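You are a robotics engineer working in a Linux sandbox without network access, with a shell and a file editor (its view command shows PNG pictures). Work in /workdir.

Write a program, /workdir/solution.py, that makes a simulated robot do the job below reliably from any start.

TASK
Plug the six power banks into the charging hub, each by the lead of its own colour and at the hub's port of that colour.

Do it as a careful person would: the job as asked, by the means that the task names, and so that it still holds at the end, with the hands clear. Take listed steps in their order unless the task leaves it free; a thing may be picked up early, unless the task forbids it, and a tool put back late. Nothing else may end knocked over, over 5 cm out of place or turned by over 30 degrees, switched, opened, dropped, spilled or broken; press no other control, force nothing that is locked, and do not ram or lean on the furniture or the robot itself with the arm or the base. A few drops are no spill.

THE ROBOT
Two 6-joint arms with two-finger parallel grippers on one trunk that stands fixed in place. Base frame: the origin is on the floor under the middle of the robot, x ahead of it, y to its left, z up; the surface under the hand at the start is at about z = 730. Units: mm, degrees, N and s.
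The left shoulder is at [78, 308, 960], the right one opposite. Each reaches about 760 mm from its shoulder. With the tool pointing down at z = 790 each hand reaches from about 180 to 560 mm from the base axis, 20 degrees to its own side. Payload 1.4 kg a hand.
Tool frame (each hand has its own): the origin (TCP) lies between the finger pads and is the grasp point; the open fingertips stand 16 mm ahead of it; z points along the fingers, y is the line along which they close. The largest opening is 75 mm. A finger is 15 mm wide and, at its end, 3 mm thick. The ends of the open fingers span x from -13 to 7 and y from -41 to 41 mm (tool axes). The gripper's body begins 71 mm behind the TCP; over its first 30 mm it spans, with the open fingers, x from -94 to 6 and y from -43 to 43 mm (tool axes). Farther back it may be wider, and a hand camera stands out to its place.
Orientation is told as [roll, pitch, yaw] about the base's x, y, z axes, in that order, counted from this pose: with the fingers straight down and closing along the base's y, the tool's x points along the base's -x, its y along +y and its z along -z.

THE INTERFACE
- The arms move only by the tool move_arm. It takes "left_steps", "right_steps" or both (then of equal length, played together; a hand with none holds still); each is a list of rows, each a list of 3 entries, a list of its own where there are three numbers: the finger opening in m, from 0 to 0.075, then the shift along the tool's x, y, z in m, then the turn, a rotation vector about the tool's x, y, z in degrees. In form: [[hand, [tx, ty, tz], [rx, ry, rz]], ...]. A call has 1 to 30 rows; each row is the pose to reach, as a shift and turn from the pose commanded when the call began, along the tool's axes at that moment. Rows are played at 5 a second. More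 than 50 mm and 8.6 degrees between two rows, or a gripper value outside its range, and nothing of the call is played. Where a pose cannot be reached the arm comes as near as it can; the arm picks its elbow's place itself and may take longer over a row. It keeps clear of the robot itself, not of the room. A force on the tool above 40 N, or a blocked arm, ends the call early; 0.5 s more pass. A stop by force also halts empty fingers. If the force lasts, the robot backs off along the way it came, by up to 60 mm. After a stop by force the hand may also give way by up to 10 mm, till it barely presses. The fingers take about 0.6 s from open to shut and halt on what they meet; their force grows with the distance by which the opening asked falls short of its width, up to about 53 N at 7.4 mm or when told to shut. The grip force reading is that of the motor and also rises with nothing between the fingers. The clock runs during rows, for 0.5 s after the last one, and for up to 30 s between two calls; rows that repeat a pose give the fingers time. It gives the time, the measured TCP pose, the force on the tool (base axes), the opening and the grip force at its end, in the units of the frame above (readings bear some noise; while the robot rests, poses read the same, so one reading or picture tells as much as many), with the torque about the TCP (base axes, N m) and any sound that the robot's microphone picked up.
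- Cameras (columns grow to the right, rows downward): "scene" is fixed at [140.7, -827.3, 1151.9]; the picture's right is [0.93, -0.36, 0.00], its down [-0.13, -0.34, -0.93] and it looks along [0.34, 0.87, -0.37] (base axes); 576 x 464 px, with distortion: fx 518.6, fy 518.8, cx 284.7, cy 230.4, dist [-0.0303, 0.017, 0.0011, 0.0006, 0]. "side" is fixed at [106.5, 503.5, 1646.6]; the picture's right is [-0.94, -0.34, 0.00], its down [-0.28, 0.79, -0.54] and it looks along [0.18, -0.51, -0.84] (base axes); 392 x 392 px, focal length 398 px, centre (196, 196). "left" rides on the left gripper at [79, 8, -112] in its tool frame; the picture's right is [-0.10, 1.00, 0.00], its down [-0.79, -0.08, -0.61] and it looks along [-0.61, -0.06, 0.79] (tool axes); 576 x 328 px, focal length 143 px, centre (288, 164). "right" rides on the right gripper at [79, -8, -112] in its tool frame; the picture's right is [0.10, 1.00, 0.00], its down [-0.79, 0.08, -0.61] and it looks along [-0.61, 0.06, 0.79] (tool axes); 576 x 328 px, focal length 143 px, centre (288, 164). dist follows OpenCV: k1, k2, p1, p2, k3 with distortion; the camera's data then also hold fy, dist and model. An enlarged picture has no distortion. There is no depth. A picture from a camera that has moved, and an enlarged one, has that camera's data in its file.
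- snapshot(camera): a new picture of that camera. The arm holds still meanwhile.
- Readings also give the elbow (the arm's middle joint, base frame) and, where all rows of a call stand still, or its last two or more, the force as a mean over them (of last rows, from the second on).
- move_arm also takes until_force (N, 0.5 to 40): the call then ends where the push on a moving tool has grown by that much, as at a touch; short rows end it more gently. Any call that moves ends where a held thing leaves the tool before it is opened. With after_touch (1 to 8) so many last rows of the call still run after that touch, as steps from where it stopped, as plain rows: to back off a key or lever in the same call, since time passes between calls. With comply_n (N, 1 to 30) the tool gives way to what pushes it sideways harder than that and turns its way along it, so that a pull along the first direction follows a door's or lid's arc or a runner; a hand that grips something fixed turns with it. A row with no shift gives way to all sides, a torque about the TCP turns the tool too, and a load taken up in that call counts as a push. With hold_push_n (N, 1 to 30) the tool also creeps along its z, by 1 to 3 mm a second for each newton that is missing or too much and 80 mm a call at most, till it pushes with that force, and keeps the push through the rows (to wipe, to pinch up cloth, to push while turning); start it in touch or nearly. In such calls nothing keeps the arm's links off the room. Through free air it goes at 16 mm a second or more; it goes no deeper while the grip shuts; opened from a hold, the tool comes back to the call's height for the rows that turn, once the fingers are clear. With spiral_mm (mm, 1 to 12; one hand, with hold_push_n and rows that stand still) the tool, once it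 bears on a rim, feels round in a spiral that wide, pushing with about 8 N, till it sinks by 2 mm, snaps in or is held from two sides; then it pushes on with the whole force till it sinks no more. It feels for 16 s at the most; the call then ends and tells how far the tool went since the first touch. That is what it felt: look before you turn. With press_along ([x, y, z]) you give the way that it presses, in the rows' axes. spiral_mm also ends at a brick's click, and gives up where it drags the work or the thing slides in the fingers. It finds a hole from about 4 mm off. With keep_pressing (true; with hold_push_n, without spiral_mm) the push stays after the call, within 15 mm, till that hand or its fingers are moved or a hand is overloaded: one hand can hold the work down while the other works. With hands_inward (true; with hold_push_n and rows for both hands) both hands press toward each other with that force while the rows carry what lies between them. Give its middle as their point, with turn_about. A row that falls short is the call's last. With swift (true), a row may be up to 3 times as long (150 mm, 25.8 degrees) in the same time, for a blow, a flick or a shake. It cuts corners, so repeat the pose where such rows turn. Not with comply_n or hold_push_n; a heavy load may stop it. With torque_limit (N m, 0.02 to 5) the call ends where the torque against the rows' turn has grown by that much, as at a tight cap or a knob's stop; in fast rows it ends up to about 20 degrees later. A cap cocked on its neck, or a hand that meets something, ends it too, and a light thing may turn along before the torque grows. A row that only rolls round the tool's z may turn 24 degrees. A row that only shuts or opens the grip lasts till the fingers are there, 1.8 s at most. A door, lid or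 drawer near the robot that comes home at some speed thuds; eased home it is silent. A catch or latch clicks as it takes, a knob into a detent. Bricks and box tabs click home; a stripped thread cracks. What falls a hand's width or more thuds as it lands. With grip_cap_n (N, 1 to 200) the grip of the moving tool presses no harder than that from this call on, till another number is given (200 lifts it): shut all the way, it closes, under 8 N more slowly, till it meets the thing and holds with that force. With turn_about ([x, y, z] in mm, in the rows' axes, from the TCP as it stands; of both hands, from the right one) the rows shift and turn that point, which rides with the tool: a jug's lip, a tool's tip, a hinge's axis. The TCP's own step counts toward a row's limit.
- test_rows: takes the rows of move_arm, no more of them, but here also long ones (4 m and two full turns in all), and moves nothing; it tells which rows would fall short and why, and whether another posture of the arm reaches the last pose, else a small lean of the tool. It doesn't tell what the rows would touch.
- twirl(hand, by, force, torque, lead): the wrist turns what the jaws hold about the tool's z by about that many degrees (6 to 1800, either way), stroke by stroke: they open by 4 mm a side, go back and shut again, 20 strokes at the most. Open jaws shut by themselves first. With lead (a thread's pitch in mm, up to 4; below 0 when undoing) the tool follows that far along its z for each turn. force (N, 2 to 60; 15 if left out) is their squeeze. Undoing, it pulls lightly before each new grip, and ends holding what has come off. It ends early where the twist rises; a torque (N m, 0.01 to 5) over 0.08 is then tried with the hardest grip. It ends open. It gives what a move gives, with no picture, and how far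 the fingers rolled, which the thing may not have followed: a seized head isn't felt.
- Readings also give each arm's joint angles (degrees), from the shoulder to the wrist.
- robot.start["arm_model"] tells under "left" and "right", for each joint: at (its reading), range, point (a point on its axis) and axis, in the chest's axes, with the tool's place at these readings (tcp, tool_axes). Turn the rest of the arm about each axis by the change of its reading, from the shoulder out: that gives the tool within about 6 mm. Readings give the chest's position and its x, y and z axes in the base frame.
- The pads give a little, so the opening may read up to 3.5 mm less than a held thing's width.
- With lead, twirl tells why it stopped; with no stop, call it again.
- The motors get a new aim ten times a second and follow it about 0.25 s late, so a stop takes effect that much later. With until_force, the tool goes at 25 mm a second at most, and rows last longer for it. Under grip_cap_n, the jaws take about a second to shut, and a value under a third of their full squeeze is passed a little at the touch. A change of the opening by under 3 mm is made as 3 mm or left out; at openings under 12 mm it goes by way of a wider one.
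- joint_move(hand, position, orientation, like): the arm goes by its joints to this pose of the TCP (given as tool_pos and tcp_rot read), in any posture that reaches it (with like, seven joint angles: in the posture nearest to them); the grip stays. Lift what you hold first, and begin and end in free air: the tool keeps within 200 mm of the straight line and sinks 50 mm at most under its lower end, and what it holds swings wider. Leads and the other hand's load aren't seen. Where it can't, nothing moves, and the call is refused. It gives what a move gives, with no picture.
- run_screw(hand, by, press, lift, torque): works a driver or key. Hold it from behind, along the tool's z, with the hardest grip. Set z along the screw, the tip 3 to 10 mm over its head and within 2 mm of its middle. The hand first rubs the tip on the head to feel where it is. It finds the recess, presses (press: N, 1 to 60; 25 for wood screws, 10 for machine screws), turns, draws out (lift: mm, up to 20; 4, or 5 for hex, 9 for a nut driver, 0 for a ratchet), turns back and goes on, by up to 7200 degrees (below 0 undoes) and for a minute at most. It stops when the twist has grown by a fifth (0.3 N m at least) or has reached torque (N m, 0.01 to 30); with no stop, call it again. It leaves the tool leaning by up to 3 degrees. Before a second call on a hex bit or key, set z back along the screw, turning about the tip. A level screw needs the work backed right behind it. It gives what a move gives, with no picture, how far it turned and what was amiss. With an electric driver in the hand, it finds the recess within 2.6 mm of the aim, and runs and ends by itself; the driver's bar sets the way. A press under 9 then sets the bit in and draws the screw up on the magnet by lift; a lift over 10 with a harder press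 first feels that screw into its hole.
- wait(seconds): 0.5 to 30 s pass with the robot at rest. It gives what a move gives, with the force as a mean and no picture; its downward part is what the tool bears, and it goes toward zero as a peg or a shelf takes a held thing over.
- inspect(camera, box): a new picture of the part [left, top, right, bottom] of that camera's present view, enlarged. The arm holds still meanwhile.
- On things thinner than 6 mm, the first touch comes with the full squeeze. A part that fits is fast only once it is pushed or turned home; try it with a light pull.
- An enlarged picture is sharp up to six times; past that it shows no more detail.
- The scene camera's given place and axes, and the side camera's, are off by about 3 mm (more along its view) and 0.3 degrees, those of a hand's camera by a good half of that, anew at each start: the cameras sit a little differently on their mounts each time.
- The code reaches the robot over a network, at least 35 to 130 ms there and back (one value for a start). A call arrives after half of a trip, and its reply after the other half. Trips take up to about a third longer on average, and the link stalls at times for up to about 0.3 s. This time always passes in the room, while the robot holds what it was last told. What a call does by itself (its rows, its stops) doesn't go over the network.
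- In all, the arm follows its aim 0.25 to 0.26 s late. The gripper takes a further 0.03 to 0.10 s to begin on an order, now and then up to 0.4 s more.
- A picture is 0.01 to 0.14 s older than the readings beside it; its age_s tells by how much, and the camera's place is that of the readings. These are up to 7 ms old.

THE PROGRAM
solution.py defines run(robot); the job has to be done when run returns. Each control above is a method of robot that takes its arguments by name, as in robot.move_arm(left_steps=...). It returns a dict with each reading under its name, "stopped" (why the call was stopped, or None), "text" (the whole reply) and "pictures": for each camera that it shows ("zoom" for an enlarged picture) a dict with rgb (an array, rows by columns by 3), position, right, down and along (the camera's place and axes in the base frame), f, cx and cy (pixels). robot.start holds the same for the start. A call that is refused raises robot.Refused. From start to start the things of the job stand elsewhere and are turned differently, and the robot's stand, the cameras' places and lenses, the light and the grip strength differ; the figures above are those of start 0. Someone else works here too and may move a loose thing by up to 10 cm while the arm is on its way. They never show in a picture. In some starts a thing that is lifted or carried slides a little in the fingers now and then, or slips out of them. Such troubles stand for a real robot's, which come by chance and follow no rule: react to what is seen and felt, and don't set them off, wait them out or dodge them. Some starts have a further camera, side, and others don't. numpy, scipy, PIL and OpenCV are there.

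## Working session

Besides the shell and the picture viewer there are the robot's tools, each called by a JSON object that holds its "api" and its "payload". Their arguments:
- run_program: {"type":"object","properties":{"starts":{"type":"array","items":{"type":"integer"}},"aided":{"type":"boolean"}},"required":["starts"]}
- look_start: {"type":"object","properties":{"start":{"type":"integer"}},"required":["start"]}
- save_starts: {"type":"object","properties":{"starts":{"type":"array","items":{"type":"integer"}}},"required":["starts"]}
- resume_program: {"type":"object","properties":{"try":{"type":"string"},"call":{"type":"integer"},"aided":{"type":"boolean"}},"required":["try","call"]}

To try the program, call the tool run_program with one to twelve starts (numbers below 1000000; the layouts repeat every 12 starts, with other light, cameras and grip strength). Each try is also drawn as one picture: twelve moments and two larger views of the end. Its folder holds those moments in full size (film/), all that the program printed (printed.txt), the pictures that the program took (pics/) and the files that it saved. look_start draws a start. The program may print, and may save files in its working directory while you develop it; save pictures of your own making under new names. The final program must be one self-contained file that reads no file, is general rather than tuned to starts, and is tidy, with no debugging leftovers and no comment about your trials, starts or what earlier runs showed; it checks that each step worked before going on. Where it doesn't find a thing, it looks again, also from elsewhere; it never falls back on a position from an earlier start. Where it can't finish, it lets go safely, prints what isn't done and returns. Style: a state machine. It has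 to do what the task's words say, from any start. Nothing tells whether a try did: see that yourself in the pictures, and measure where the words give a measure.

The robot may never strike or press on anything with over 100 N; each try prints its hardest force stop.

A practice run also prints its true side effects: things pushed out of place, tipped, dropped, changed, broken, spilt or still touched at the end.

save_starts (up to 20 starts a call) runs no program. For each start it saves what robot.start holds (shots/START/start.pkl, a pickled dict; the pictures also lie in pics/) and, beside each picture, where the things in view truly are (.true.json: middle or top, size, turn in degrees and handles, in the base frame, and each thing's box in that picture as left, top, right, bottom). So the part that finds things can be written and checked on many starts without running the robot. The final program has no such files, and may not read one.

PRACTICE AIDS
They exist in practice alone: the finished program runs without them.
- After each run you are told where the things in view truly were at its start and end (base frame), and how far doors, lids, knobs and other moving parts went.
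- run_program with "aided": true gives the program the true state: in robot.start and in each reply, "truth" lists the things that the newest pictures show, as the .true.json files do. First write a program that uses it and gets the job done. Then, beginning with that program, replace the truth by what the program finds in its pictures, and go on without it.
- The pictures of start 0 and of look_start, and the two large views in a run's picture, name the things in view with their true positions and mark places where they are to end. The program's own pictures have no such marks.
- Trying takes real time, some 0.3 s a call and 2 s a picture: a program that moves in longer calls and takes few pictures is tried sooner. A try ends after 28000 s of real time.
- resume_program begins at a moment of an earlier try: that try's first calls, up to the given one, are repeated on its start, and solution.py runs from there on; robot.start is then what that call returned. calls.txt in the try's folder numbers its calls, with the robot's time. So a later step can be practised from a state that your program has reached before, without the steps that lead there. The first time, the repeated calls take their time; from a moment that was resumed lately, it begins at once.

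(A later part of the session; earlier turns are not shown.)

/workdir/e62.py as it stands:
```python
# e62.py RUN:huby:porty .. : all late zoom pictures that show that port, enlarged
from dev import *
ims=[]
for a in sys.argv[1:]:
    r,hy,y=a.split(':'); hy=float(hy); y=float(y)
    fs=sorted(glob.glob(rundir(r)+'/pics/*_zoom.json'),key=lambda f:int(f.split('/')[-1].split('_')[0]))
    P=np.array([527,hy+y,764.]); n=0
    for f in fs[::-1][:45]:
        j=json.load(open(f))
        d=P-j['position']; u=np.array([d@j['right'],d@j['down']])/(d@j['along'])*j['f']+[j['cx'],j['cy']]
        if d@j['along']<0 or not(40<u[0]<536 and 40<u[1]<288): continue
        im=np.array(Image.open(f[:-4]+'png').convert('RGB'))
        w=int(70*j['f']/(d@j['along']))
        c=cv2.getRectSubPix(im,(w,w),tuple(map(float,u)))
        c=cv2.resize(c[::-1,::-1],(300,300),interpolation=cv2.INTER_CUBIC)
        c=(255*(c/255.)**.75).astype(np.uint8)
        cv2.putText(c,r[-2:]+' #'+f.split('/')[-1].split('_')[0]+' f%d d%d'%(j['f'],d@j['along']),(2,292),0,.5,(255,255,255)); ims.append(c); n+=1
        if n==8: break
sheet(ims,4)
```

View /workdir/v/p80.png

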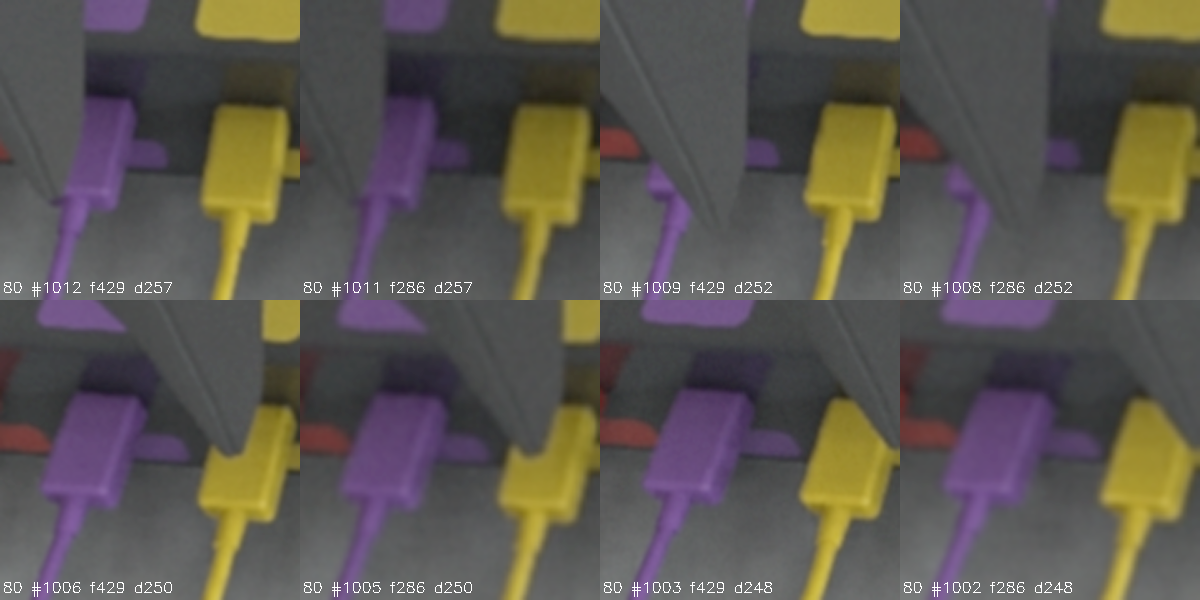

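View /workdir/runs/073_start79/film.png

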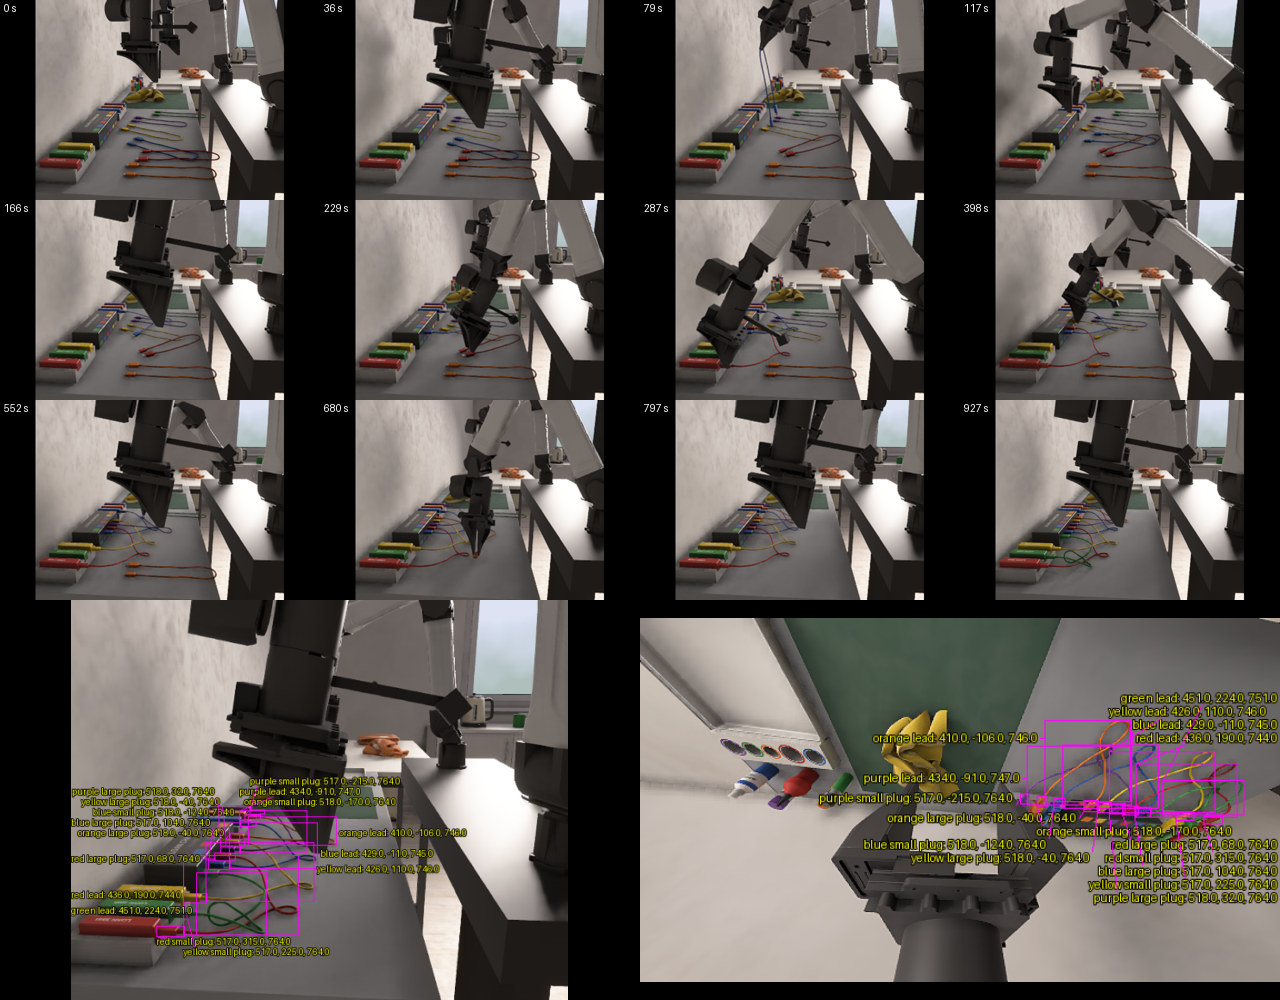

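{"api": "run_program", "payload": {"starts": [83,84,85,86,87,88]}}

```text
start 83: the program ran to its end; ended at 1034 s after 749 calls; force stops 0; side effects: none; picture: runs/074_start83/film.png
truly, at the start (base frame, mm): orange lead middle [303.0, 241.0, 733.0]; orange large plug middle [430.0, 238.0, 735.0], turned -84.0 degrees; orange small plug middle [418.0, 274.0, 734.0], turned -88.0 degrees; red lead middle [346.0, 214.0, 733.0]; red large plug middle [464.0, 187.0, 734.0], turned -118.0 degrees; red small plug middle [451.0, 144.0, 734.0], turned -114.0 degrees; blue lead middle [335.0, 51.0, 733.0]; blue large plug middle [455.0, 54.0, 734.0], turned -73.0 degrees; blue small plug middle [452.0, 100.0, 734.0], turned -79.0 degrees; yellow lead middle [296.0, -5.0, 733.0]; yellow large plug middle [419.0, -32.0, 734.0], turned -108.0 degrees; yellow small plug middle [401.0, -63.0, 734.0], turned -105.0 degrees; purple lead middle [354.0, -189.0, 732.0]; purple large plug middle [473.0, -155.0, 734.0], turned -64.0 degrees; purple small plug middle [454.0, -116.0, 734.0], turned -64.0 degrees; green lead middle [349.0, -286.0, 732.0]
truly, at the end (base frame, mm): orange lead middle [410.0, -154.0, 746.0]; orange large plug middle [517.0, -90.0, 764.0], turned -90.0 degrees; orange small plug middle [517.0, -220.0, 764.0], turned -90.0 degrees; red lead middle [438.0, 140.0, 751.0]; red large plug middle [517.0, 18.0, 764.0], turned -90.0 degrees; red small plug middle [517.0, 264.0, 764.0], turned -90.0 degrees; blue lead middle [429.0, -62.0, 746.0]; blue large plug middle [517.0, 53.0, 764.0], turned -89.0 degrees; blue small plug middle [517.0, -175.0, 764.0], turned -90.0 degrees; yellow lead middle [428.0, 58.0, 747.0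]; yellow large plug middle [518.0, -54.0, 764.0], turned -90.0 degrees; yellow small plug middle [517.0, 175.0, 764.0], turned -90.0 degrees; purple lead middle [435.0, -142.0, 746.0]; purple large plug middle [518.0, -18.0, 764.0], turned -90.0 degrees; purple small plug middle [518.0, -265.0, 764.0], turned -90.0 degrees; green lead middle [408.0, 153.0, 745.0]
All six banks are plugged into the hub.

start 84: the program ran to its end; ended at 1020 s after 708 calls; force stops 0; side effects: none; picture: runs/074_start84/film.png
truly, at the start (base frame, mm): orange lead middle [355.0, 100.0, 732.0]; orange large plug middle [474.0, 134.0, 734.0], turned -64.0 degrees; orange small plug middle [455.0, 173.0, 734.0], turned -64.0 degrees; red lead middle [349.0, 65.0, 732.0]; red large plug middle [472.0, 85.0, 734.0], turned -91.0 degrees; red small plug middle [471.0, 41.0, 734.0], turned -91.0 degrees; blue lead middle [361.0, 6.0, 732.0]; blue large plug middle [473.0, -48.0, 734.0], turned -105.0 degrees; blue small plug middle [484.0, -5.0, 734.0], turned -105.0 degrees; yellow lead middle [329.0, -140.0, 732.0]; yellow large plug middle [453.0, -140.0, 734.0], turned -100.0 degrees; yellow small plug middle [445.0, -183.0, 734.0], turned -100.0 degrees; purple lead middle [292.0, -216.0, 732.0]; purple large plug middle [400.0, -277.0, 734.0], turned -109.0 degrees; purple small plug middle [414.0, -236.0, 734.0], turned -109.0 degrees; green lead middle [317.0, -361.0, 732.0]
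truly, at the end (base frame, mm): orange lead middle [413.0, -231.0, 744.0]; orange large plug middle [517.0, -190.0, 764.0], turned -88.0 degrees; orange small plug middle [515.0, -320.0, 764.0], turned -90.0 degrees; red lead middle [436.0, 42.0, 745.0]; red large plug middle [518.0, -82.0, 764.0], turned -90.0 degrees; red small plug middle [518.0, 165.0, 764.0], turned -90.0 degrees; blue lead middle [428.0, -160.0, 747.0]; blue large plug middle [518.0, -46.0, 764.0], turned -90.0 degrees; blue small plug middle [518.0, -275.0, 764.0], turned -90.0 degrees; yellow lead middle [425.0, -41.0, 746.0]; yellow large plug middle [517.0, -154.0, 764.0], turned -90.0 degrees; yellow small plug middle [518.0, 75.0, 764.0], turned -90.0 degrees; purple lead middle [435.0, -242.0, 755.0]; purple large plug middle [518.0, -118.0, 764.0], turned -90.0 degrees; purple small plug middle [516.0, -365.0, 764.0], turned -90.0 degrees; green lead middle [408.0, 53.0, 746.0]
yellow small plug: the fingers shut to 0 mm on its cable
All six banks are plugged into the hub.

start 85: the program ran to its end; ended at 1128 s after 921 calls; force stops 0; side effects: none; picture: runs/074_start85/film.png
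truly, at the start (base frame, mm): orange lead middle [297.0, 267.0, 733.0]; orange large plug middle [414.0, 303.0, 734.0], turned -70.0 degrees; orange small plug middle [397.0, 340.0, 734.0], turned -62.0 degrees; red lead middle [343.0, 228.0, 733.0]; red large plug middle [471.0, 245.0, 734.0], turned -92.0 degrees; red small plug middle [458.0, 201.0, 734.0], turned -86.0 degrees; blue lead middle [347.0, 136.0, 732.0]; blue large plug middle [455.0, 75.0, 734.0], turned -109.0 degrees; blue small plug middle [469.0, 117.0, 734.0], turned -109.0 degrees; yellow lead middle [372.0, 26.0, 732.0]; yellow large plug middle [495.0, 11.0, 734.0], turned -107.0 degrees; yellow small plug middle [482.0, -31.0, 734.0], turned -107.0 degrees; purple lead middle [321.0, -157.0, 732.0]; purple large plug middle [444.0, -140.0, 734.0], turned -72.0 degrees; purple small plug middle [430.0, -98.0, 734.0], turned -72.0 degrees; green lead middle [270.0, -236.0, 732.0]
truly, at the end (base frame, mm): orange lead middle [410.0, -102.0, 746.0]; orange large plug middle [518.0, -40.0, 764.0], turned -90.0 degrees; orange small plug middle [518.0, -170.0, 764.0], turned -90.0 degrees; red lead middle [434.0, 191.0, 745.0]; red large plug middle [517.0, 68.0, 764.0], turned -90.0 degrees; red small plug middle [517.0, 315.0, 764.0], turned -90.0 degrees; blue lead middle [428.0, -10.0, 744.0]; blue large plug middle [517.0, 104.0, 764.0], turned -90.0 degrees; blue small plug middle [516.0, -124.0, 764.0], turned -90.0 degrees; yellow lead middle [428.0, 112.0, 747.0]; yellow large plug middle [518.0, -4.0, 764.0], turned -90.0 degrees; yellow small plug middle [517.0, 225.0, 764.0], turned -90.0 degrees; purple lead middle [433.0, -91.0, 747.0]; purple large plug middle [517.0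, 32.0, 764.0], turned -89.0 degrees; purple small plug middle [517.0, -215.0, 764.0], turned -90.0 degrees; green lead middle [410.0, 201.0, 748.0]
green small plug: it is not where it was seen
green small plug: its cable is not where it was seen
green small plug: its cable is not where it was seen
green small plug: its cable is not where it was seen
orange small plug: a finger came down on it
green small plug: its cable is not where it was seen
green small plug: its cable is not where it was seen
green small plug: its cable is not where it was seen
All six banks are plugged into the hub.

start 86: the program ran to its end; ended at 774 s after 609 calls; force stops 0; side effects: none; picture: runs/074_start86/film.png
truly, at the start (base frame, mm): orange lead middle [251.0, 190.0, 732.0]; orange large plug middle [371.0, 160.0, 734.0], turned -93.0 degrees; orange small plug middle [374.0, 204.0, 734.0], turned -93.0 degrees; red lead middle [350.0, 86.0, 732.0]; red large plug middle [458.0, 147.0, 734.0], turned -71.0 degrees; red small plug middle [473.0, 106.0, 734.0], turned -71.0 degrees; blue lead middle [317.0, -45.0, 733.0]; blue large plug middle [438.0, -20.0, 735.0], turned -63.0 degrees; blue small plug middle [422.0, 23.0, 735.0], turned -70.0 degrees; yellow lead middle [381.0, -15.0, 733.0]; yellow large plug middle [504.0, 2.0, 734.0], turned -91.0 degrees; yellow small plug middle [502.0, -42.0, 734.0], turned -91.0 degrees; purple lead middle [287.0, -131.0, 733.0]; purple large plug middle [387.0, -205.0, 734.0], turned -119.0 degrees; purple small plug middle [405.0, -165.0, 734.0], turned -116.0 degrees; green lead middle [309.0, -302.0, 732.0]
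truly, at the end (base frame, mm): orange lead middle [410.0, -203.0, 747.0]; orange large plug middle [518.0, -140.0, 764.0], turned -90.0 degrees; orange small plug middle [517.0, -270.0, 764.0], turned -90.0 degrees; red lead middle [434.0, 91.0, 747.0]; red large plug middle [518.0, -32.0, 764.0], turned -90.0 degrees; red small plug middle [517.0, 215.0, 764.0], turned -90.0 degrees; blue lead middle [429.0, -111.0, 746.0]; blue large plug middle [518.0, 4.0, 764.0], turned -90.0 degrees; blue small plug middle [517.0, -225.0, 764.0], turned -90.0 degrees; yellow lead middle [428.0, 9.0, 747.0]; yellow large plug middle [518.0, -104.0, 764.0], turned -90.0 degrees; yellow small plug middle [518.0, 125.0, 764.0], turned -90.0 degrees; purple lead middle [435.0, -191.0, 746.0]; purple large plug middle [518.0, -68.0, 764.0], turned -90.0 degrees; purple small plug middle [518.0, -315.0, 764.0], turned -90.0 degrees; green lead middle [408.0, 102.0, 747.0]
All six banks are plugged into the hub.

start 87: the program ran to its end; ended at 2698 s after 2364 calls; force stops 0; side effects: none; picture: runs/074_start87/film.png
truly, at the start (base frame, mm): orange lead middle [291.0, 216.0, 732.0]; orange large plug middle [412.0, 243.0, 734.0], turned -67.0 degrees; orange small plug middle [395.0, 283.0, 734.0], turned -67.0 degrees; red lead middle [358.0, 222.0, 734.0]; red large plug middle [483.0, 196.0, 734.0], turned -129.0 degrees; red small plug middle [455.0, 162.0, 734.0], turned -129.0 degrees; blue lead middle [380.0, 39.0, 732.0]; blue large plug middle [504.0, 32.0, 734.0], turned -83.0 degrees; blue small plug middle [498.0, 76.0, 734.0], turned -83.0 degrees; yellow lead middle [373.0, -65.0, 732.0]; yellow large plug middle [486.0, -12.0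, 734.0], turned -75.0 degrees; yellow small plug middle [497.0, -55.0, 734.0], turned -75.0 degrees; purple lead middle [313.0, -164.0, 734.0]; purple large plug middle [440.0, -161.0, 735.0], turned -77.0 degrees; purple small plug middle [422.0, -108.0, 734.0], turned -81.0 degrees; green lead middle [353.0, -189.0, 733.0]
truly, at the end (base frame, mm): orange lead middle [410.0, -153.0, 747.0]; orange large plug middle [517.0, -90.0, 764.0], turned -90.0 degrees; orange small plug middle [518.0, -221.0, 764.0], turned -90.0 degrees; red lead middle [432.0, 144.0, 746.0]; red large plug middle [517.0, 18.0, 764.0], turned -90.0 degrees; red small plug middle [516.0, 265.0, 763.0], turned -89.0 degrees; blue lead middle [426.0, -60.0, 749.0]; blue large plug middle [518.0, 54.0, 764.0], turned -90.0 degrees; blue small plug middle [517.0, -175.0, 764.0], turned -90.0 degrees; yellow lead middle [491.0, 117.0, 751.0]; yellow large plug middle [517.0, -54.0, 764.0], turned -90.0 degrees; yellow small plug middle [517.0, 174.0, 764.0], turned -88.0 degrees; purple lead middle [429.0, -140.0, 747.0]; purple large plug middle [517.0, -18.0, 764.0], turned -90.0 degrees; purple small plug middle [516.0, -265.0, 764.0], turned -91.0 degrees; green lead middle [408.0, 156.0, 746.0]
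red small plug: the fingers shut to 1 mm on its cable
green small plug: it is not where it was seen
green small plug: it is not where it was seen
All six banks are plugged into the hub.

start 88: the program ran to its end; ended at 828 s after 654 calls; force stops 0; side effects: none; picture: runs/074_start88/film.png
truly, at the start (base frame, mm): orange lead middle [296.0, 288.0, 732.0]; orange large plug middle [400.0, 220.0, 734.0], turned -113.0 degrees; orange small plug middle [417.0, 261.0, 734.0], turned -113.0 degrees; red lead middle [271.0, 121.0, 732.0]; red large plug middle [393.0, 144.0, 734.0], turned -90.0 degrees; red small plug middle [393.0, 100.0, 734.0], turned -90.0 degrees; blue lead middle [382.0, 77.0, 734.0]; blue large plug middle [499.0, 113.0, 734.0], turned -62.0 degrees; blue small plug middle [479.0, 152.0, 734.0], turned -62.0 degrees; yellow lead middle [357.0, 10.0, 732.0]; yellow large plug middle [478.0, -15.0, 734.0], turned -112.0 degrees; yellow small plug middle [462.0, -56.0, 734.0], turned -112.0 degrees; purple lead middle [334.0, -215.0, 732.0]; purple large plug middle [449.0, -182.0, 734.0], turned -69.0 degrees; purple small plug middle [436.0, -139.0, 734.0], turned -59.0 degrees; green lead middle [286.0, -306.0, 732.0]
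truly, at the end (base frame, mm): orange lead middle [410.0, -153.0, 746.0]; orange large plug middle [518.0, -90.0, 764.0], turned -90.0 degrees; orange small plug middle [518.0, -220.0, 764.0], turned -90.0 degrees; red lead middle [432.0, 142.0, 747.0]; red large plug middle [517.0, 18.0, 764.0], turned -90.0 degrees; red small plug middle [516.0, 265.0, 764.0], turned -90.0 degrees; blue lead middle [435.0, -60.0, 746.0]; blue large plug middle [517.0, 54.0, 764.0], turned -89.0 degrees; blue small plug middle [518.0, -175.0, 764.0], turned -90.0 degrees; yellow lead middle [428.0, 60.0, 747.0]; yellow large plug middle [518.0, -54.0, 764.0], turned -90.0 degrees; yellow small plug middle [518.0, 175.0, 764.0], turned -90.0 degrees; purple lead middle [435.0, -140.0, 747.0]; purple large plug middle [518.0, -18.0, 764.0], turned -90.0 degrees; purple small plug middle [518.0, -265.0, 764.0], turned -90.0 degrees; green lead middle [409.0, 153.0, 747.0]
All six banks are plugged into the hub.
```

```bash
cd /workdir; python e63.py 074_start{83,84,85,86,87,88} && cp v/m.png v/banks.png && python e61.py 074_start83:0 074_start84:-100 074_start85:50 074_start86:-50 074_start87:0 074_start88:0 && cp v/m.png v/green.png; cat runs/074_start87/printed.txt | head -40
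```

```text
red small plug: the fingers shut to 1 mm on its cable
green small plug: it is not where it was seen
green small plug: it is not where it was seen
All six banks are plugged into the hub.
```

View /workdir/v/banks.png

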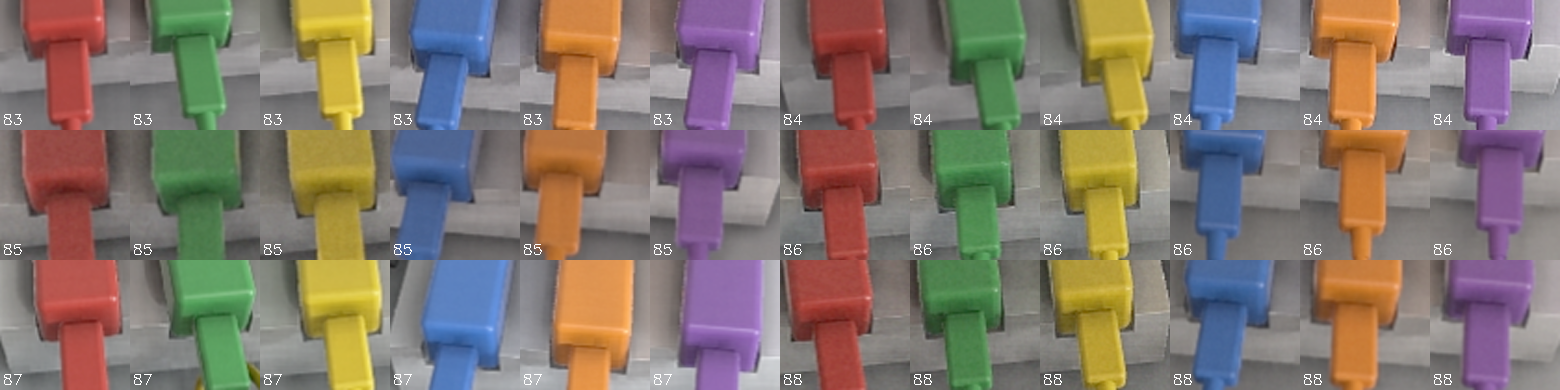

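View /workdir/v/green.png

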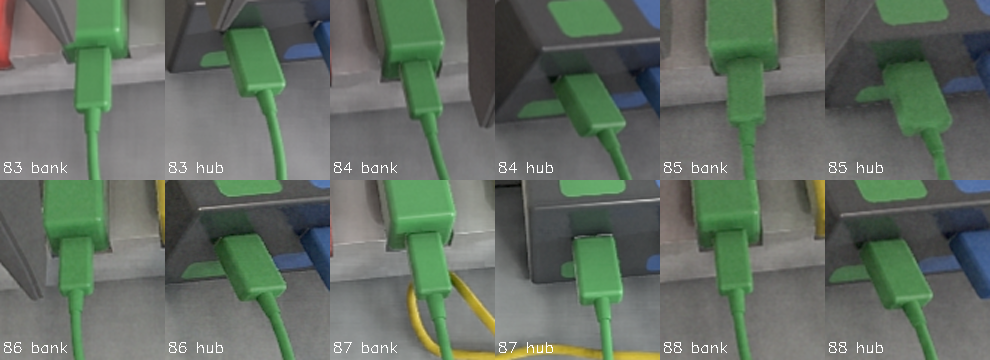

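View /workdir/runs/074_start87/film.png

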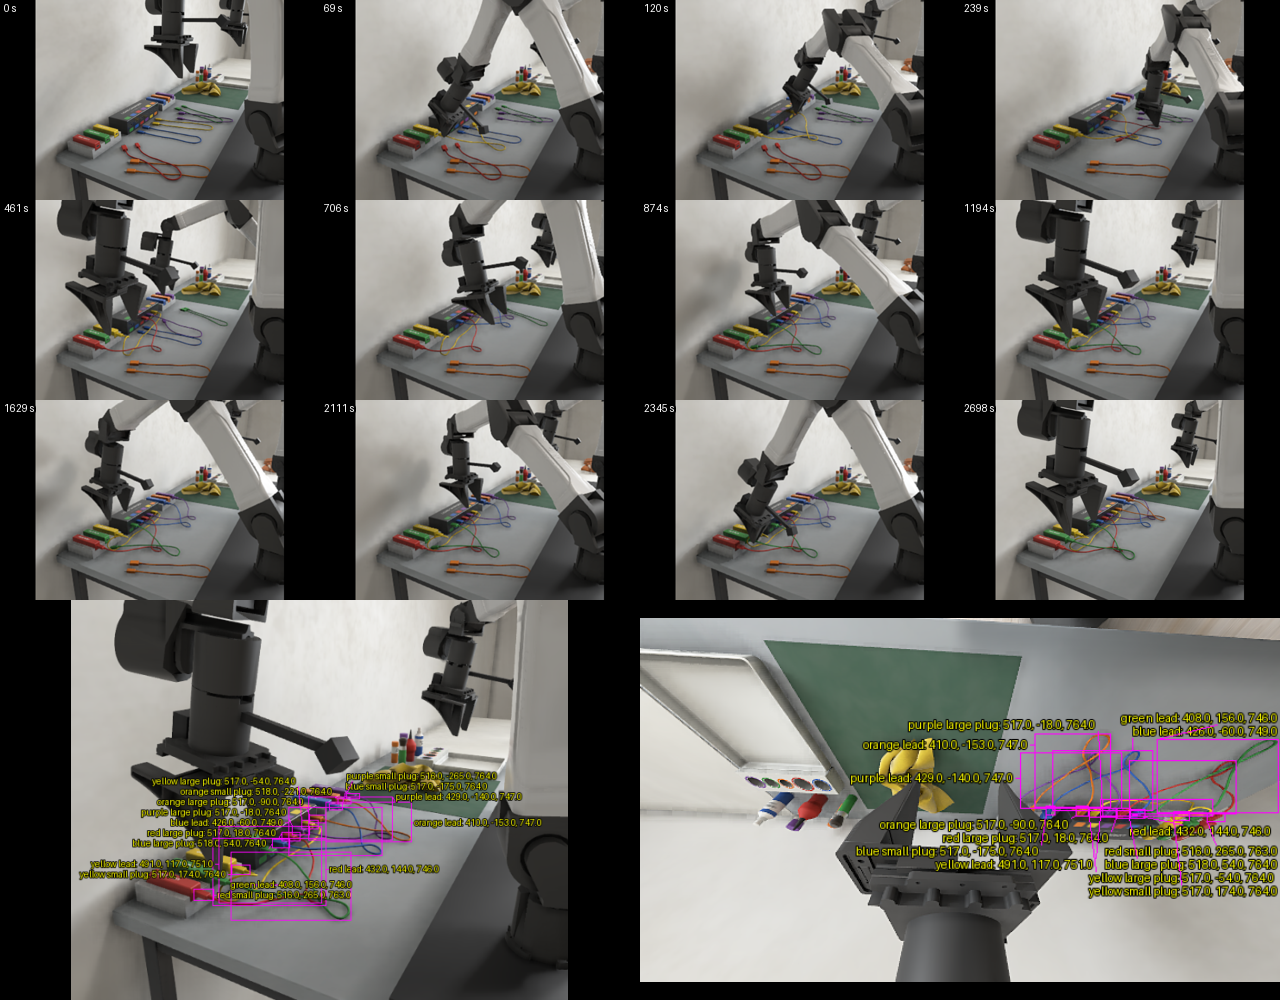

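```bash
cd /workdir && python e62.py 074_start87:0:90 && cp v/m.png v/g87.png; head -c 1500 runs/074_start87/calls.txt; echo; awk '{print $0}' runs/074_start87/calls.txt | sed -n '760,900p' | cut -c1-110 | head -150
```

```text
1 1.9 s move_arm
2 5.6 s move_arm
3 5.7 s inspect
4 7.3 s move_arm
5 7.4 s inspect
6 9.1 s move_arm
7 9.2 s inspect
8 11.2 s move_arm
9 11.3 s inspect
10 13.0 s move_arm
11 13.1 s inspect
12 15.2 s move_arm
13 18.2 s move_arm
14 18.4 s inspect
15 20.1 s move_arm
16 20.2 s inspect
17 22.5 s move_arm
18 22.6 s inspect
19 24.2 s move_arm
20 24.4 s inspect
21 26.5 s move_arm
22 26.6 s inspect
23 28.9 s move_arm
24 29.1 s inspect
25 30.9 s move_arm
26 31.0 s inspect
27 34.3 s move_arm
28 36.1 s move_arm
29 36.2 s inspect
30 38.3 s move_arm
31 38.4 s inspect
32 39.8 s move_arm
33 39.9 s inspect
34 41.6 s move_arm
35 43.4 s move_arm
36 43.6 s inspect
37 46.8 s move_arm
38 46.9 s inspect
39 47.3 s inspect
40 47.6 s test_rows
41 49.5 s move_arm
42 49.6 s inspect
43 49.9 s inspect
44 51.8 s move_arm
45 53.3 s move_arm
46 55.2 s move_arm
47 55.3 s inspect
48 56.8 s move_arm
49 58.2 s move_arm
50 59.6 s move_arm
51 63.6 s move_arm
52 63.8 s inspect
53 64.1 s inspect
54 65.4 s move_arm
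55 67.0 s move_arm
56 67.2 s inspect
57 69.2 s move_arm
58 69.4 s inspect
59 72.8 s move_arm
60 72.9 s inspect
61 75.9 s move_arm
62 76.0 s inspect
63 79.8 s move_arm
64 79.9 s inspect
65 81.1 s move_arm
66 82.3 s move_arm
67 83.9 s move_arm
68 85.8 s move_arm
69 86.0 s inspect
70 87.7 s move_arm
71 87.8 s inspect
72 88.2 s inspect
73 88.7 s test_rows
74 91.3 s move_arm
75 91.5 s inspect
76 91.8 s inspect
77 93.7 s move_arm
78 95.2 s move_arm
79 96.8 s move_arm
80 97.0 s inspect
81 98.5 s move_arm
82 99.8 s
760 964.1 s move_arm
761 964.2 s inspect
762 964.5 s inspect
763 966.5 s move_arm
764 968.1 s move_arm
765 969.9 s move_arm
766 970.1 s inspect
767 971.6 s move_arm
768 973.2 s move_arm
769 975.9 s move_arm
770 976.0 s inspect
771 976.3 s inspect
772 977.6 s move_arm
773 981.1 s move_arm
774 981.2 s inspect
775 983.5 s move_arm
776 983.6 s inspect
777 987.0 s move_arm
778 987.1 s inspect
779 990.1 s move_arm
780 990.3 s inspect
781 993.2 s move_arm
782 993.3 s inspect
783 997.1 s move_arm
784 997.2 s inspect
785 1001.0 s move_arm
786 1001.1 s inspect
787 1002.3 s move_arm
788 1003.8 s move_arm
789 1005.4 s move_arm
790 1007.3 s move_arm
791 1007.4 s inspect
792 1007.7 s inspect
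793 1008.8 s move_arm
794 1008.9 s inspect
795 1009.2 s inspect
796 1010.5 s move_arm
797 1010.7 s inspect
798 1011.0 s inspect
799 1012.1 s move_arm
800 1012.2 s inspect
801 1012.6 s inspect
802 1013.6 s move_arm
803 1013.8 s inspect
804 1014.1 s inspect
805 1015.2 s move_arm
806 1015.4 s inspect
807 1015.7 s inspect
808 1016.8 s move_arm
809 1016.9 s inspect
810 1017.3 s inspect
811 1019.5 s move_arm
812 1019.7 s inspect
813 1020.0 s inspect
814 1021.1 s move_arm
815 1021.3 s inspect
816 1021.7 s inspect
817 1022.8 s move_arm
818 1023.0 s inspect
819 1023.3 s inspect
820 1024.5 s move_arm
821 1024.6 s inspect
822 1025.0 s inspect
823 1027.5 s move_arm
824 1029.7 s move_arm
825 1029.9 s inspect
826 1030.2 s inspect
827 1031.3 s move_arm
828 1031.4 s inspect
829 1031.8 s inspect
830 1033.1 s move_arm
831 1033.2 s inspect
832 1033.6 s inspect
833 1035.3 s move_arm
834 1037.3 s move_arm
835 1037.5 s inspect
836 1039.5 s move_arm
837 1041.6 s move_arm
838 1041.7 s inspect
839 1043.4 s move_arm
840 1043.5 s inspect
841 1044.9 s move_arm
842 1045.0 s inspect
843 1047.5 s move_arm
844 1049.4 s move_arm
845 1049.5 s inspect
846 1051.4 s move_arm
847 1051.5 s inspect
848 1051.9 s inspect
849 1054.0 s move_arm
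850 1054.1 s inspect
851 1055.6 s move_arm
852 1055.8 s inspect
853 1056.4 s test_rows
854 1058.7 s move_arm
855 1058.8 s inspect
856 1060.4 s move_arm
857 1062.4 s move_arm
858 1065.5 s move_arm
859 1067.7 s move_arm
860 1070.6 s move_arm
861 1072.2 s move_arm
862 1073.7 s move_arm
863 1075.5 s move_arm
864 1075.7 s inspect
865 1077.3 s move_arm
866 1077.5 s inspect
867 1077.9 s inspect
868 1078.3 s test_rows
869 1081.3 s move_arm
870 1081.5 s inspect
871 1081.8 s inspect
872 1083.7 s move_arm
873 1085.8 s move_arm
874 1087.6 s move_arm
875 1089.0 s move_arm
876 1090.9 s move_arm
877 1091.0 s inspect
878 1092.5 s move_arm
879 1094.1 s move_arm
880 1096.8 s move_arm
881 1096.9 s inspect
882 1097.2 s inspect
883 1098.5 s move_arm
884 1102.0 s move_arm
885 1102.2 s inspect
886 1104.3 s move_arm
887 1104.5 s inspect
888 1107.8 s move_arm
889 1108.1 s inspect
890 1111.0 s move_arm
891 1111.1 s inspect
892 1114.1 s move_arm
893 1114.2 s inspect
894 1117.2 s move_arm
895 1117.3 s inspect
896 1120.3 s move_arm
897 1120.5 s inspect
898 1124.2 s move_arm
899 1124.4 s inspect
900 1128.1 s move_arm
```

```bash
cd /workdir && wc -l solution.py && sed -n '1,400p' src/h_job.py
```

```text
2055 solution.py


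# ---------------------------------------------------------------- the job

CARRY_HEIGHT = 60.0
NARROW = 2.0
DEEPEST = -6.0  # how far below a plug's underside the soft arm may aim its fingertips
MOST_SETBACKS = 14  # after so many with one plug, it is left as it is
PATIENCE = 60  # after so many in all, the job is
AWKWARD = 5.0  # the cost of a grasp above which the plug is first tugged into the open
EMPTY = -99.0  # the depth that stands for a port with nothing in it


class End:
    """One end of a lead, with the port that it belongs in.

    plug is how it lies, if that is known, and place is where it last did. side is where it lay of the other end.
    tilts holds the arms that reach its port, each with the tilt of the fingers that it needs.
    shifted holds the arm and the place for each time that it has been laid down.
    stuck counts the times in a row that its cable could not be tugged.
    views are the latest ones of its port from above, and out is how far they show its bank drawn out of the rack.
    """

    def __init__(self, colour, shape, port):
        self.colour, self.shape, self.port = colour, shape, np.array([0, port, PORT_HEIGHT])
        self.name = f'{COLOURS[colour]} {shape.name} plug'
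        self.staged = pose((CARRY_HEIGHT - PORT_HEIGHT) * UP) @ self.at_port(-45)
        self.plug = self.place = self.partner = None
        self.line, self.under, self.tilts, self.hook, self.side = [], {}, {}, 0, 1
        self.shifted, self.views, self.out = [], [], 0.0
        self.seated = self.pushed = False
        self.setbacks = self.moves = self.misgrips = self.repeats = self.stuck = 0

    def at_port(self, depth):
        """The plug's pose in line with its port, with its tip that far in."""
        return pose(self.port + [depth, 0, 0] - self.shape.tip)

    def port_grasp(self, depth, tilt):
        return Grasp(Plug(self.colour, self.shape, self.at_port(depth)), play=11, tilt=tilt)

    def at_ease(self, places):
        """The yaws that the plug takes at these places while the other end is in its port: away from the lead's bend."""
        apart = places[..., :2] - self.partner.port[:2] + [30, 0]
        sideways = np.arccos(np.minimum(norm(apart, axis=-1) / 400, 1)) * np.sign(apart[..., 1])
        return wrap(yaw_of(apart) - np.degrees(sideways))

    def swung(self, T):
        """How the plug that lies at T will lie once the other end is in its port."""
        if abs(T[1, 3] - self.partner.port[1]) < 70:
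            return pose([45, 0, 0]) @ T
        return pose(T[:3, 3], euler(yaw=np.clip(self.at_ease(T[:3, 3]), -80, 80)))

    def easy_side(self):
        """The side of the other end's port to which the plug can go without being twisted by its cable."""
        if abs(angles(self.plug.T)[2]) < 100:
            return np.sign(self.place[1] - self.partner.port[1])
        turned = turning(self.line)
        return self.side if abs(turned) < 45 else np.sign(turned * (180 - abs(turned)))

    def muddled(self):
        """Whether this is a loose lead that had better be laid anew: covered, back to front, looped or doubled."""
        ends = self, self.partner
        if self.partner.seated or self.moves + self.partner.moves > 3:
            return False
        seen = [end for end in ends if end.plug]
        return (any(end.under or abs(angles(end.plug.T)[2]) > 115 or abs(turning(end.line)) > 300 for end in seen)
                or len(seen) == 2 and norm(self.place - self.partner.place) < 16)

    def outward(self, place):
        """How far a place lies to the side of the middle of this lead's two ports. At the ports it is 1."""
        a, b = self.port[1], self.partner.port[1]
        return abs(2 * place[1] - a - b) / abs(a - b)

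    def hampers(self, other):
        """How much it hampers the other plug if this lead goes first: by its bow, on its way, or by lying beneath."""
        if other.place is None:
            return 0
        bow = np.interp(self.outward(other.place), [0, 0.3, 0.9, 1.2], [210, 160, 95, 0])
        harm = np.clip((other.place[0] + bow) / 50 + 0.5, 0, 1) * (0.5 if self.outward(other.port) > 1 else 0.2)
        if not self.seated and self.place is not None:
            harm += 0.1 * ((self.place[1] - other.place[1]) * (self.port[1] - other.place[1]) < 0)
            harm += np.interp(self.under[other.colour], [0, 45, 56], [0.6, 1, 2]) if other.colour in self.under else 0
        return harm

    def follow(self, plan, ends):
        """Follows the cable from the plug, and finds the last step at which each other lead lies on it.

        hook is the last of these where it would wrap round that lead and drag it along on the way to its port.
        """
        self.line = plan.follow(self.colour, flat(self.plug.T)) if self.plug else []
        covers = plan.covers(self.colour, self.line[:64])
        self.under = {colour: step for step, colour in covers.items()}
        around = {end.colour for end in ends if end.seated and end.outward(self.port) < 1}
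        self.hook = max((step for step, colour in covers.items() if colour not in around and 4 < step < 45
                         and norm(self.line[step] - self.port) > 200 and self.moves < 3), default=0)

    def depth_in(self, view):
        """How far the plug is in its port, by where a view from above shows the back of its body; None if it doesn't.

        A plug that leans to one side in the hub counts as less far in.
        """
        length, width, height = self.shape.half
        u, v, places = cells(drawn(self.out) @ self.at_port(self.shape.seated) @ pose([-length, 0, 0.8 - height]),
                             (-11, 10), (-width - 6, width + 6), 0.25)
        kinds = view.kinds_at(places, [])
        own = kinds == self.colour
        wide = own.sum(1) * 0.25 > width + 3.3
        if wide.sum() < 10:
            return EMPTY if (kinds[(u > 0) & (abs(v) < width)] == BARE).mean() > 0.8 else None
        back = wide.argmax()
        aside = abs(np.median(v[back:back + 16][own[back:back + 16]]))
        whole = own[back + 6:back + 16].sum() * 0.25 > 10 * (2 * width - 2)
        lean = max(aside - 1.5, 0) * (whole and self.shape is LARGE)
        return self.shape.seated + u[back, 0] - 1.2 - lean if back and aside < 3 + 3 * whole else None

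    def depths(self):
        return [depth for view in self.views if (depth := self.depth_in(view)) is not None]

    def vote_of(self, view):
        """1 if a view shows the plug home, -1 if it shows it short of that, and 0 if it can't tell.

        A bank is loose in its rack. So a small plug also counts as short while metal shows between the two.
        """
        depth, (length, _, height) = self.depth_in(view), self.shape.half
        if depth is None:
            return 0
        if depth <= self.shape.seated - (1.4 if self.shape is LARGE else 1.8) - 0.7 * self.repeats:
            return -1
        if self.shape is LARGE or self.repeats:
            return 1
        seam = cells(drawn(self.out) @ self.at_port(depth) @ pose([length, 0, height]), (-3, 3), (-3, 3), 0.25)[2]
        if not np.isin(view.kinds_at(seam, []), (self.colour, BARE)).all():
            return 0
        purity = cv2.remap(view.purity, view.project(seam).astype(np.float32), None, cv2.INTER_LINEAR).mean(1)
        return 1 if purity.min() > 0.7 * purity.max() else -1

    def votes(self):
        return sum(self.vote_of(view) for view in self.views)


class Job:
    """The state machine. Each state is a method that does one step, checks it and returns the next state."""

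    def __init__(self, robot):
        self.robot = robot
        self.arms = [Arm(robot, side) for side in ('left', 'right')]
        self.station = Station(self.arms)
        self.ends = []
        self.arm = self.end = self.plan = self.grasp = self.tug = self.drop = None
        self.held = self.lead = self.seat_view = self.marks = None
        self.setbacks = self.tries = 0
        self.reviewed, self.regripped = True, False

    def run(self):
        """Steps through the states. Whatever goes wrong in one of them, the arm gets clear and looks again."""
        state = self.survey
        state = self.__dict__.pop('resumed', state)  #D
        while state and self.setbacks < PATIENCE + 3:
            checkpoint(self, state)  #D
            try:
                state = state()
            except Exception as trouble:
                print(f'{self.end.name if self.end else state.__name__}: {trouble}')
                dbg('TROUBLE', trouble, '' if isinstance(trouble, Trouble) else traceback.format_exc())  #D
                self.setbacks += 1
                if self.end:
                    self.end.setbacks += 1
                state = self.recover
        self.report()

    def report(self):
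        missing = [end.name for end in self.ends if not end.seated]
        if not self.ends:
            print('Not done: the hub and the banks were not found, so nothing is plugged in.')
        elif missing:
            print('Not done. Not in their ports:', ', '.join(missing))
        else:
            print('All six banks are plugged into the hub.')

    # ---- helpers

    def park(self, arm):
        arm.opening = OPEN
        arm.move(inv(arm.station) @ tool([330, arm.sign * 400, 930], 10), pace=45, rest=0)

    def use(self, arm):
        """Makes this the working arm, with the other one out of its way."""
        for other in self.arms:
            if other is not arm and self.arm is not arm:
                self.park(other)
        self.arm = arm
        return arm

    def nearer_arm(self, y):
        """The arm on whose side that place lies. Near the middle, the working arm will do."""
        side = carry(self.arms[0].station, [0, y, 0])[1]
        return self.arm if self.arm and self.arm.sign * side > -100 else self.arms[int(side < 0)]

    def open_ends(self):
        return [end for end in self.ends if not end.seated and end.setbacks + end.moves / 2 < MOST_SETBACKS]

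    def next_ends(self):
        """The open ends of the lead that has been begun, or else all of them."""
        ends = self.open_ends()
        return ([end for end in ends if self.end in (end, end.partner)]
                or [end for end in ends if end.partner.seated and end.setbacks < 4] or ends)

    def solids(self):
        return FURNITURE + [carry(end.at_port(end.shape.seated), end.shape.bounds) for end in self.ends if end.seated]

    def chart(self, view):
        self.plan = Plan(view, self.solids(), [end.colour for end in self.ends if end.seated], self.plan)
        return self.plan

    def look_down(self, place, tilt=None):
        """Goes to a standpoint over the table, and gives the plan with what shows from there."""
        tilt = np.interp(place[0], [-220, -120, -60, -40], [-15, -3, -3, 12]) if tilt is None else tilt
        arm = self.use(self.nearer_arm(place[1]))
        arm.offsets, arm.opening = arm.usual_offsets, OPEN
        arm.move(arm.within_reach(tool(place, tilt)), pace=45)
        view = arm.look(carry(arm.where(), [0, 0, place[2]]) * [1, 1, 0] - [5, 0, 0], 2)
        arm.register(view, self.station.parts())
        return self.chart(view)

    def assign(self, plan, ends):
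        """Gives each of these ends the surest plug of its kind so far. Of two at one place, only the surer counts."""
        for colour in {end.colour for end in ends}:
            for plug, end in product(plan.plugs(colour), ends):
                if (end.colour, end.shape) == (colour, plug.shape) and (not end.plug or plug.trust > end.plug.trust):
                    end.plug, end.place = plug, plug.T[:3, 3]
        for end in ends:
            twin = end.partner in ends and end.partner.plug
            if end.plug and twin and norm(end.place - end.partner.place) < 10 and end.plug.trust <= twin.trust:
                end.plug = None

    def can_take(self, arm, grasp, T=None, spare=0):
        return (all(arm.reserve(grasp.tool_pose(height, grasp.sweep, T)) >= spare for height in (0, CARRY_HEIGHT))
                and arm.room(grasp.tool_pose(0, grasp.sweep, T), grasp.opening, self.solids()) > 3)

    def can_serve(self, end, T, spare=0):
        """Whether an arm that reaches that end's port could take its plug at the pose T."""
        plug = Plug(end.colour, end.shape, T)
        return any(self.can_take(arm, Grasp(plug, tilt=tilt), spare=spare) for arm, tilt in end.tilts.items())

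    def shifts(self, first, poses):
        """How many of a lead's plugs, lying at these poses, would have to be shifted if that end went first."""
        second = first.partner
        return 2 - self.can_serve(first, poses[first]) - self.can_serve(second, second.swung(poses[second]))

    def hidden_course(self):
        """The course of the lead whose plug doesn't show, starting from the tip at which that plug must be."""
        colour, other = self.end.colour, self.end.partner
        line = self.plan.follow(colour, flat(other.plug.T)) if other.plug and not other.seated else []
        line = line if len(line) > 70 else self.plan.course(colour)
        if len(line) < 20:
            raise Trouble('its lead does not show')
        tips = line[[0, -1]]
        if other.seated or other.plug:
            likely = norm(tips - (other.port if other.seated else other.place), axis=1)
        else:
            lumpy = 12 * self.plan.density(self.plan.kind == colour, 7)
            likely = np.minimum(astray(tips) / 10, 3) + self.plan.at(tips, self.plan.crowding(colour) + lumpy)
        return line if likely[0] > likely[1] else line[::-1]

    def berths(self, hoist):
        """That hoist, to places that keep the lead off the others, and its plugs well away from plugged ones."""
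        end, plan = hoist.end, self.plan
        crowding = plan.crowding(end.colour)
        danger = 2 * crowding + 60 * plan.density(plan.plugged, 28)
        legs = np.linspace(hoist.plugs * [0, 1, 0], hoist.plugs, 12)
        costs = {}
        for x, y, yaw in product(range(-330, -229, 20), range(-280, 281, 20), range(-75, 76, 15)):
            berth = pose([x, y, 0], euler(yaw=yaw))
            places = carry(berth, np.r_[hoist.plugs - [20, 0, 0], hoist.plugs + [5, 0, 0]])
            costs[x, y, yaw] = (plan.at(places, danger).mean() + plan.at(carry(berth, legs), crowding).mean()
                                + astray(places).max() / 6 + abs(yaw) / 30 + abs(y - hoist.spot[1, 3]) / 150)
        for x, y, yaw in sorted(costs, key=costs.get)[:100]:
            berth = pose([x, y, 0], euler(yaw=yaw))
            poses = {each: berth @ pose(at + each.shape.half * UP) for each, at in zip((end, end.partner), hoist.plugs)}
            cost = hoist.cost + costs[x, y, yaw] + 1.2 * min(self.shifts(first, poses) for first in poses)
            for turned in EITHER_WAY:
                yield Hoist(end, hoist.spot @ turned, hoist.bend, hoist.plugs, hoist.covered, cost, berth)

    def uppermost(self):
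        """The ends of the loose lead at hand and of those on it, in the order in which their leads are best hoisted.

        A lead that crosses the hoisted one near its own plug slides off, but one that does so with its bend is dragged.
        """
        end = self.end
        loose = [other for other in self.open_ends() if other.plug and not other.partner.seated]
        on_it = self.plan.covers(end.colour, end.line).values()
        rivals = [other for other in loose if other is end.partner or other.colour in on_it]
        for other in rivals:
            other.follow(self.plan, self.ends)

        def burden(each):
            dragged = [min((norm(each.line[step] - other.place) for other in loose if other.colour == colour), default=60)
                       for step, colour in self.plan.covers(each.colour, each.line).items()]
            doubt = 90 * (not each.plug) + 60 * (len(each.line) < 80)
            return max(dragged, default=0) + 40 * (each.colour != end.colour) + doubt

        dbg('  burdens', ' '.join('%s%s:%d/%d' % (COLOURS[e.colour][0], e.shape.name[0].upper(), burden(e), len(e.line)) for e in [end] + rivals))  #D
        return sorted([end] + rivals, key=burden)

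    def ways_to_take(self):
        """The grasps that are not too awkward, each with its arm, best first. The arms take turns at shifting a plug."""
        end, chance = self.end, np.random.default_rng(self.setbacks)
        costs = {(grasp, arm): grasp.cost() + end.misgrips * (1.5 + chance.random())
                 for arm in self.arms for grasp in grasps(end.plug, end.tilts.get(arm, TILTS[0]))}

        def rank(way):
            grasp, arm = way
            detour = 2 * (arm not in end.tilts) + 1.5 * sum(arm is other for other, _ in end.shifted)
            return costs[way] + detour * (not (grasp.firm and arm in end.tilts)) + 0.01 * (arm is not self.arm)

        limit = AWKWARD + min(end.moves, 4) + 2 * end.partner.seated + 4 * end.stuck
        return ((grasp, arm) for grasp, arm in sorted(costs, key=rank)
                if costs[grasp, arm] < limit and self.can_take(arm, grasp))

    def ways_to_free(self):
        """The ways to get the plug into the open, best first. A loose lead is hoisted if it can be, else tugged."""
        end, chance = self.end, np.random.default_rng(self.setbacks)

        def rank(way):
            return way.cost + min(end.setbacks, 3) * chance.random()

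        def reached(hoist):
            return any(arm.reserve(hoist.tool_pose(70, hoist.spot @ turned)) >= 0
                       for arm, turned in product(self.arms, EITHER_WAY))

        for each in self.uppermost() if end.moves < 6 and not end.partner.seated else []:
            lifts = [hoist for hoist in hoists(self.plan, each) if hoist.cost < 8 and reached(hoist)]
            for hoist in sorted(lifts, key=rank)[:4]:
                yield from sorted(self.berths(hoist), key=rank)
        yield from sorted((tug for tug in tugs(self.plan, end)[:600] if tug.cost < 8 or not end.hook), key=rank)

    def can_follow(self, arm, tug):
        path = [tug.tool_pose(70), tug.tool_pose(0)] + tug.path(arm)
        return (all(arm.reserve(T) >= 0 and arm.room(T, tug.OPENING, self.solids()) > 3 for T in path[:2] + path[:1:-1])
                and self.use(arm).can_go(*path))

    def way_down(self, settled):
        """A pose near that one in which the working arm can lay the plug down, or None."""
        arm, grasp = self.arm, self.grasp
        for off in (0, -20, 20, -40, 40):
            place = settled @ pose(axes=euler(yaw=off))
            halfway = between(grasp.tool_pose(CARRY_HEIGHT), grasp.tool_pose(CARRY_HEIGHT, T=place), 0.5)
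            if self.can_take(arm, grasp, place) and arm.reserve(halfway) >= 0:
                return place
        return None

    def free_place(self, askew=False):
        """A level pose for the plug on a new and clear part of the table, where a serving arm can take it again.

        A plug lies flat only while its cable is at ease. So a loose lead is drawn along behind it, and the end of a
        plugged one stays on its side of the other end, unless it is askew: then it goes back to where it first lay.
        Near the other end it is apt to spring farther round, and should be within reach even so.
        """
        end = self.end
        x, y = np.mgrid[-236:-64:12, -280:281:14].reshape(2, -1)
        places, start, anchor = np.stack([x, y], 1), self.grasp.plug.T[:2, 3], end.partner.port[:2]
        if end.partner.seated:
            side, easy, span = end.side if askew else end.easy_side(), end.at_ease(places), norm(places - anchor, axis=1)
            strain = np.clip(6 - (y - anchor[1]) * side / 12, 0, 10) + np.maximum(span - 330, 0) / 20
            spring = np.interp(span, [270, 310], [28, 6]) * np.sign(y - anchor[1])
        else:
            bend = end.line[:55][-1, :2]
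            easy, spring = yaw_of(places - bend), 0 * x
            strain = np.maximum(norm(start - bend) - 15 - norm(places - bend, axis=1), 0) / 15
            if end.partner.plug:
                strain += np.maximum(35 - KDTree(np.linspace(end.partner.place[:2], bend)).query(places)[0], 0) / 6
        crowding, ahead = self.plan.crowding(end.colour), heading(easy)[:, :2]
        costs = (self.plan.at(places, crowding) + self.plan.at(places + 20 * ahead, crowding) / 2 + strain
                 + norm(places - start, axis=1) / 120
                 + sum(np.clip(3 - norm(places - tried[:2], axis=1) / 25, 0, 2) for _, tried in end.shifted))
        least, found = np.inf, None
        for i in sorted(np.flatnonzero(self.arm.spans(places)), key=costs.item)[:250]:
            settled = pose([*places[i], end.shape.half[2]], euler(yaw=easy[i]))
            if costs[i] < least and self.can_serve(end, settled, spare=4):
                cost = costs[i] + 3 * (not self.can_serve(end, settled @ pose(axes=euler(yaw=spring[i]))))
                if cost < least and (place := self.way_down(settled)) is not None:
                    least, found = cost, place
        return found

    def any_place(self, askew=False):
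        """A free place for the plug, or else the one that it came from."""
        place, plug = self.free_place(askew), self.grasp.plug
        return pose(plug.shape.half * UP) @ flat(plug.T) if place is None else place

    def travel(self, goal):
        """Carries the plug to a tool pose, in an arch that keeps its lead off the others."""
        start = self.arm.where()
        rise = pose(np.clip(norm(goal[:2, 3] - start[:2, 3]) / 2 - 20, 0, 90) * UP)
        arch = [self.arm.within_reach(rise @ between(start, goal, share)) for share in (0.25, 0.85)]
        self.arm.move(*arch, goal, pace=25)
        self.check_grip()

    def holding(self):
        return self.arm.opening == 0 and self.arm.gap > 6
```

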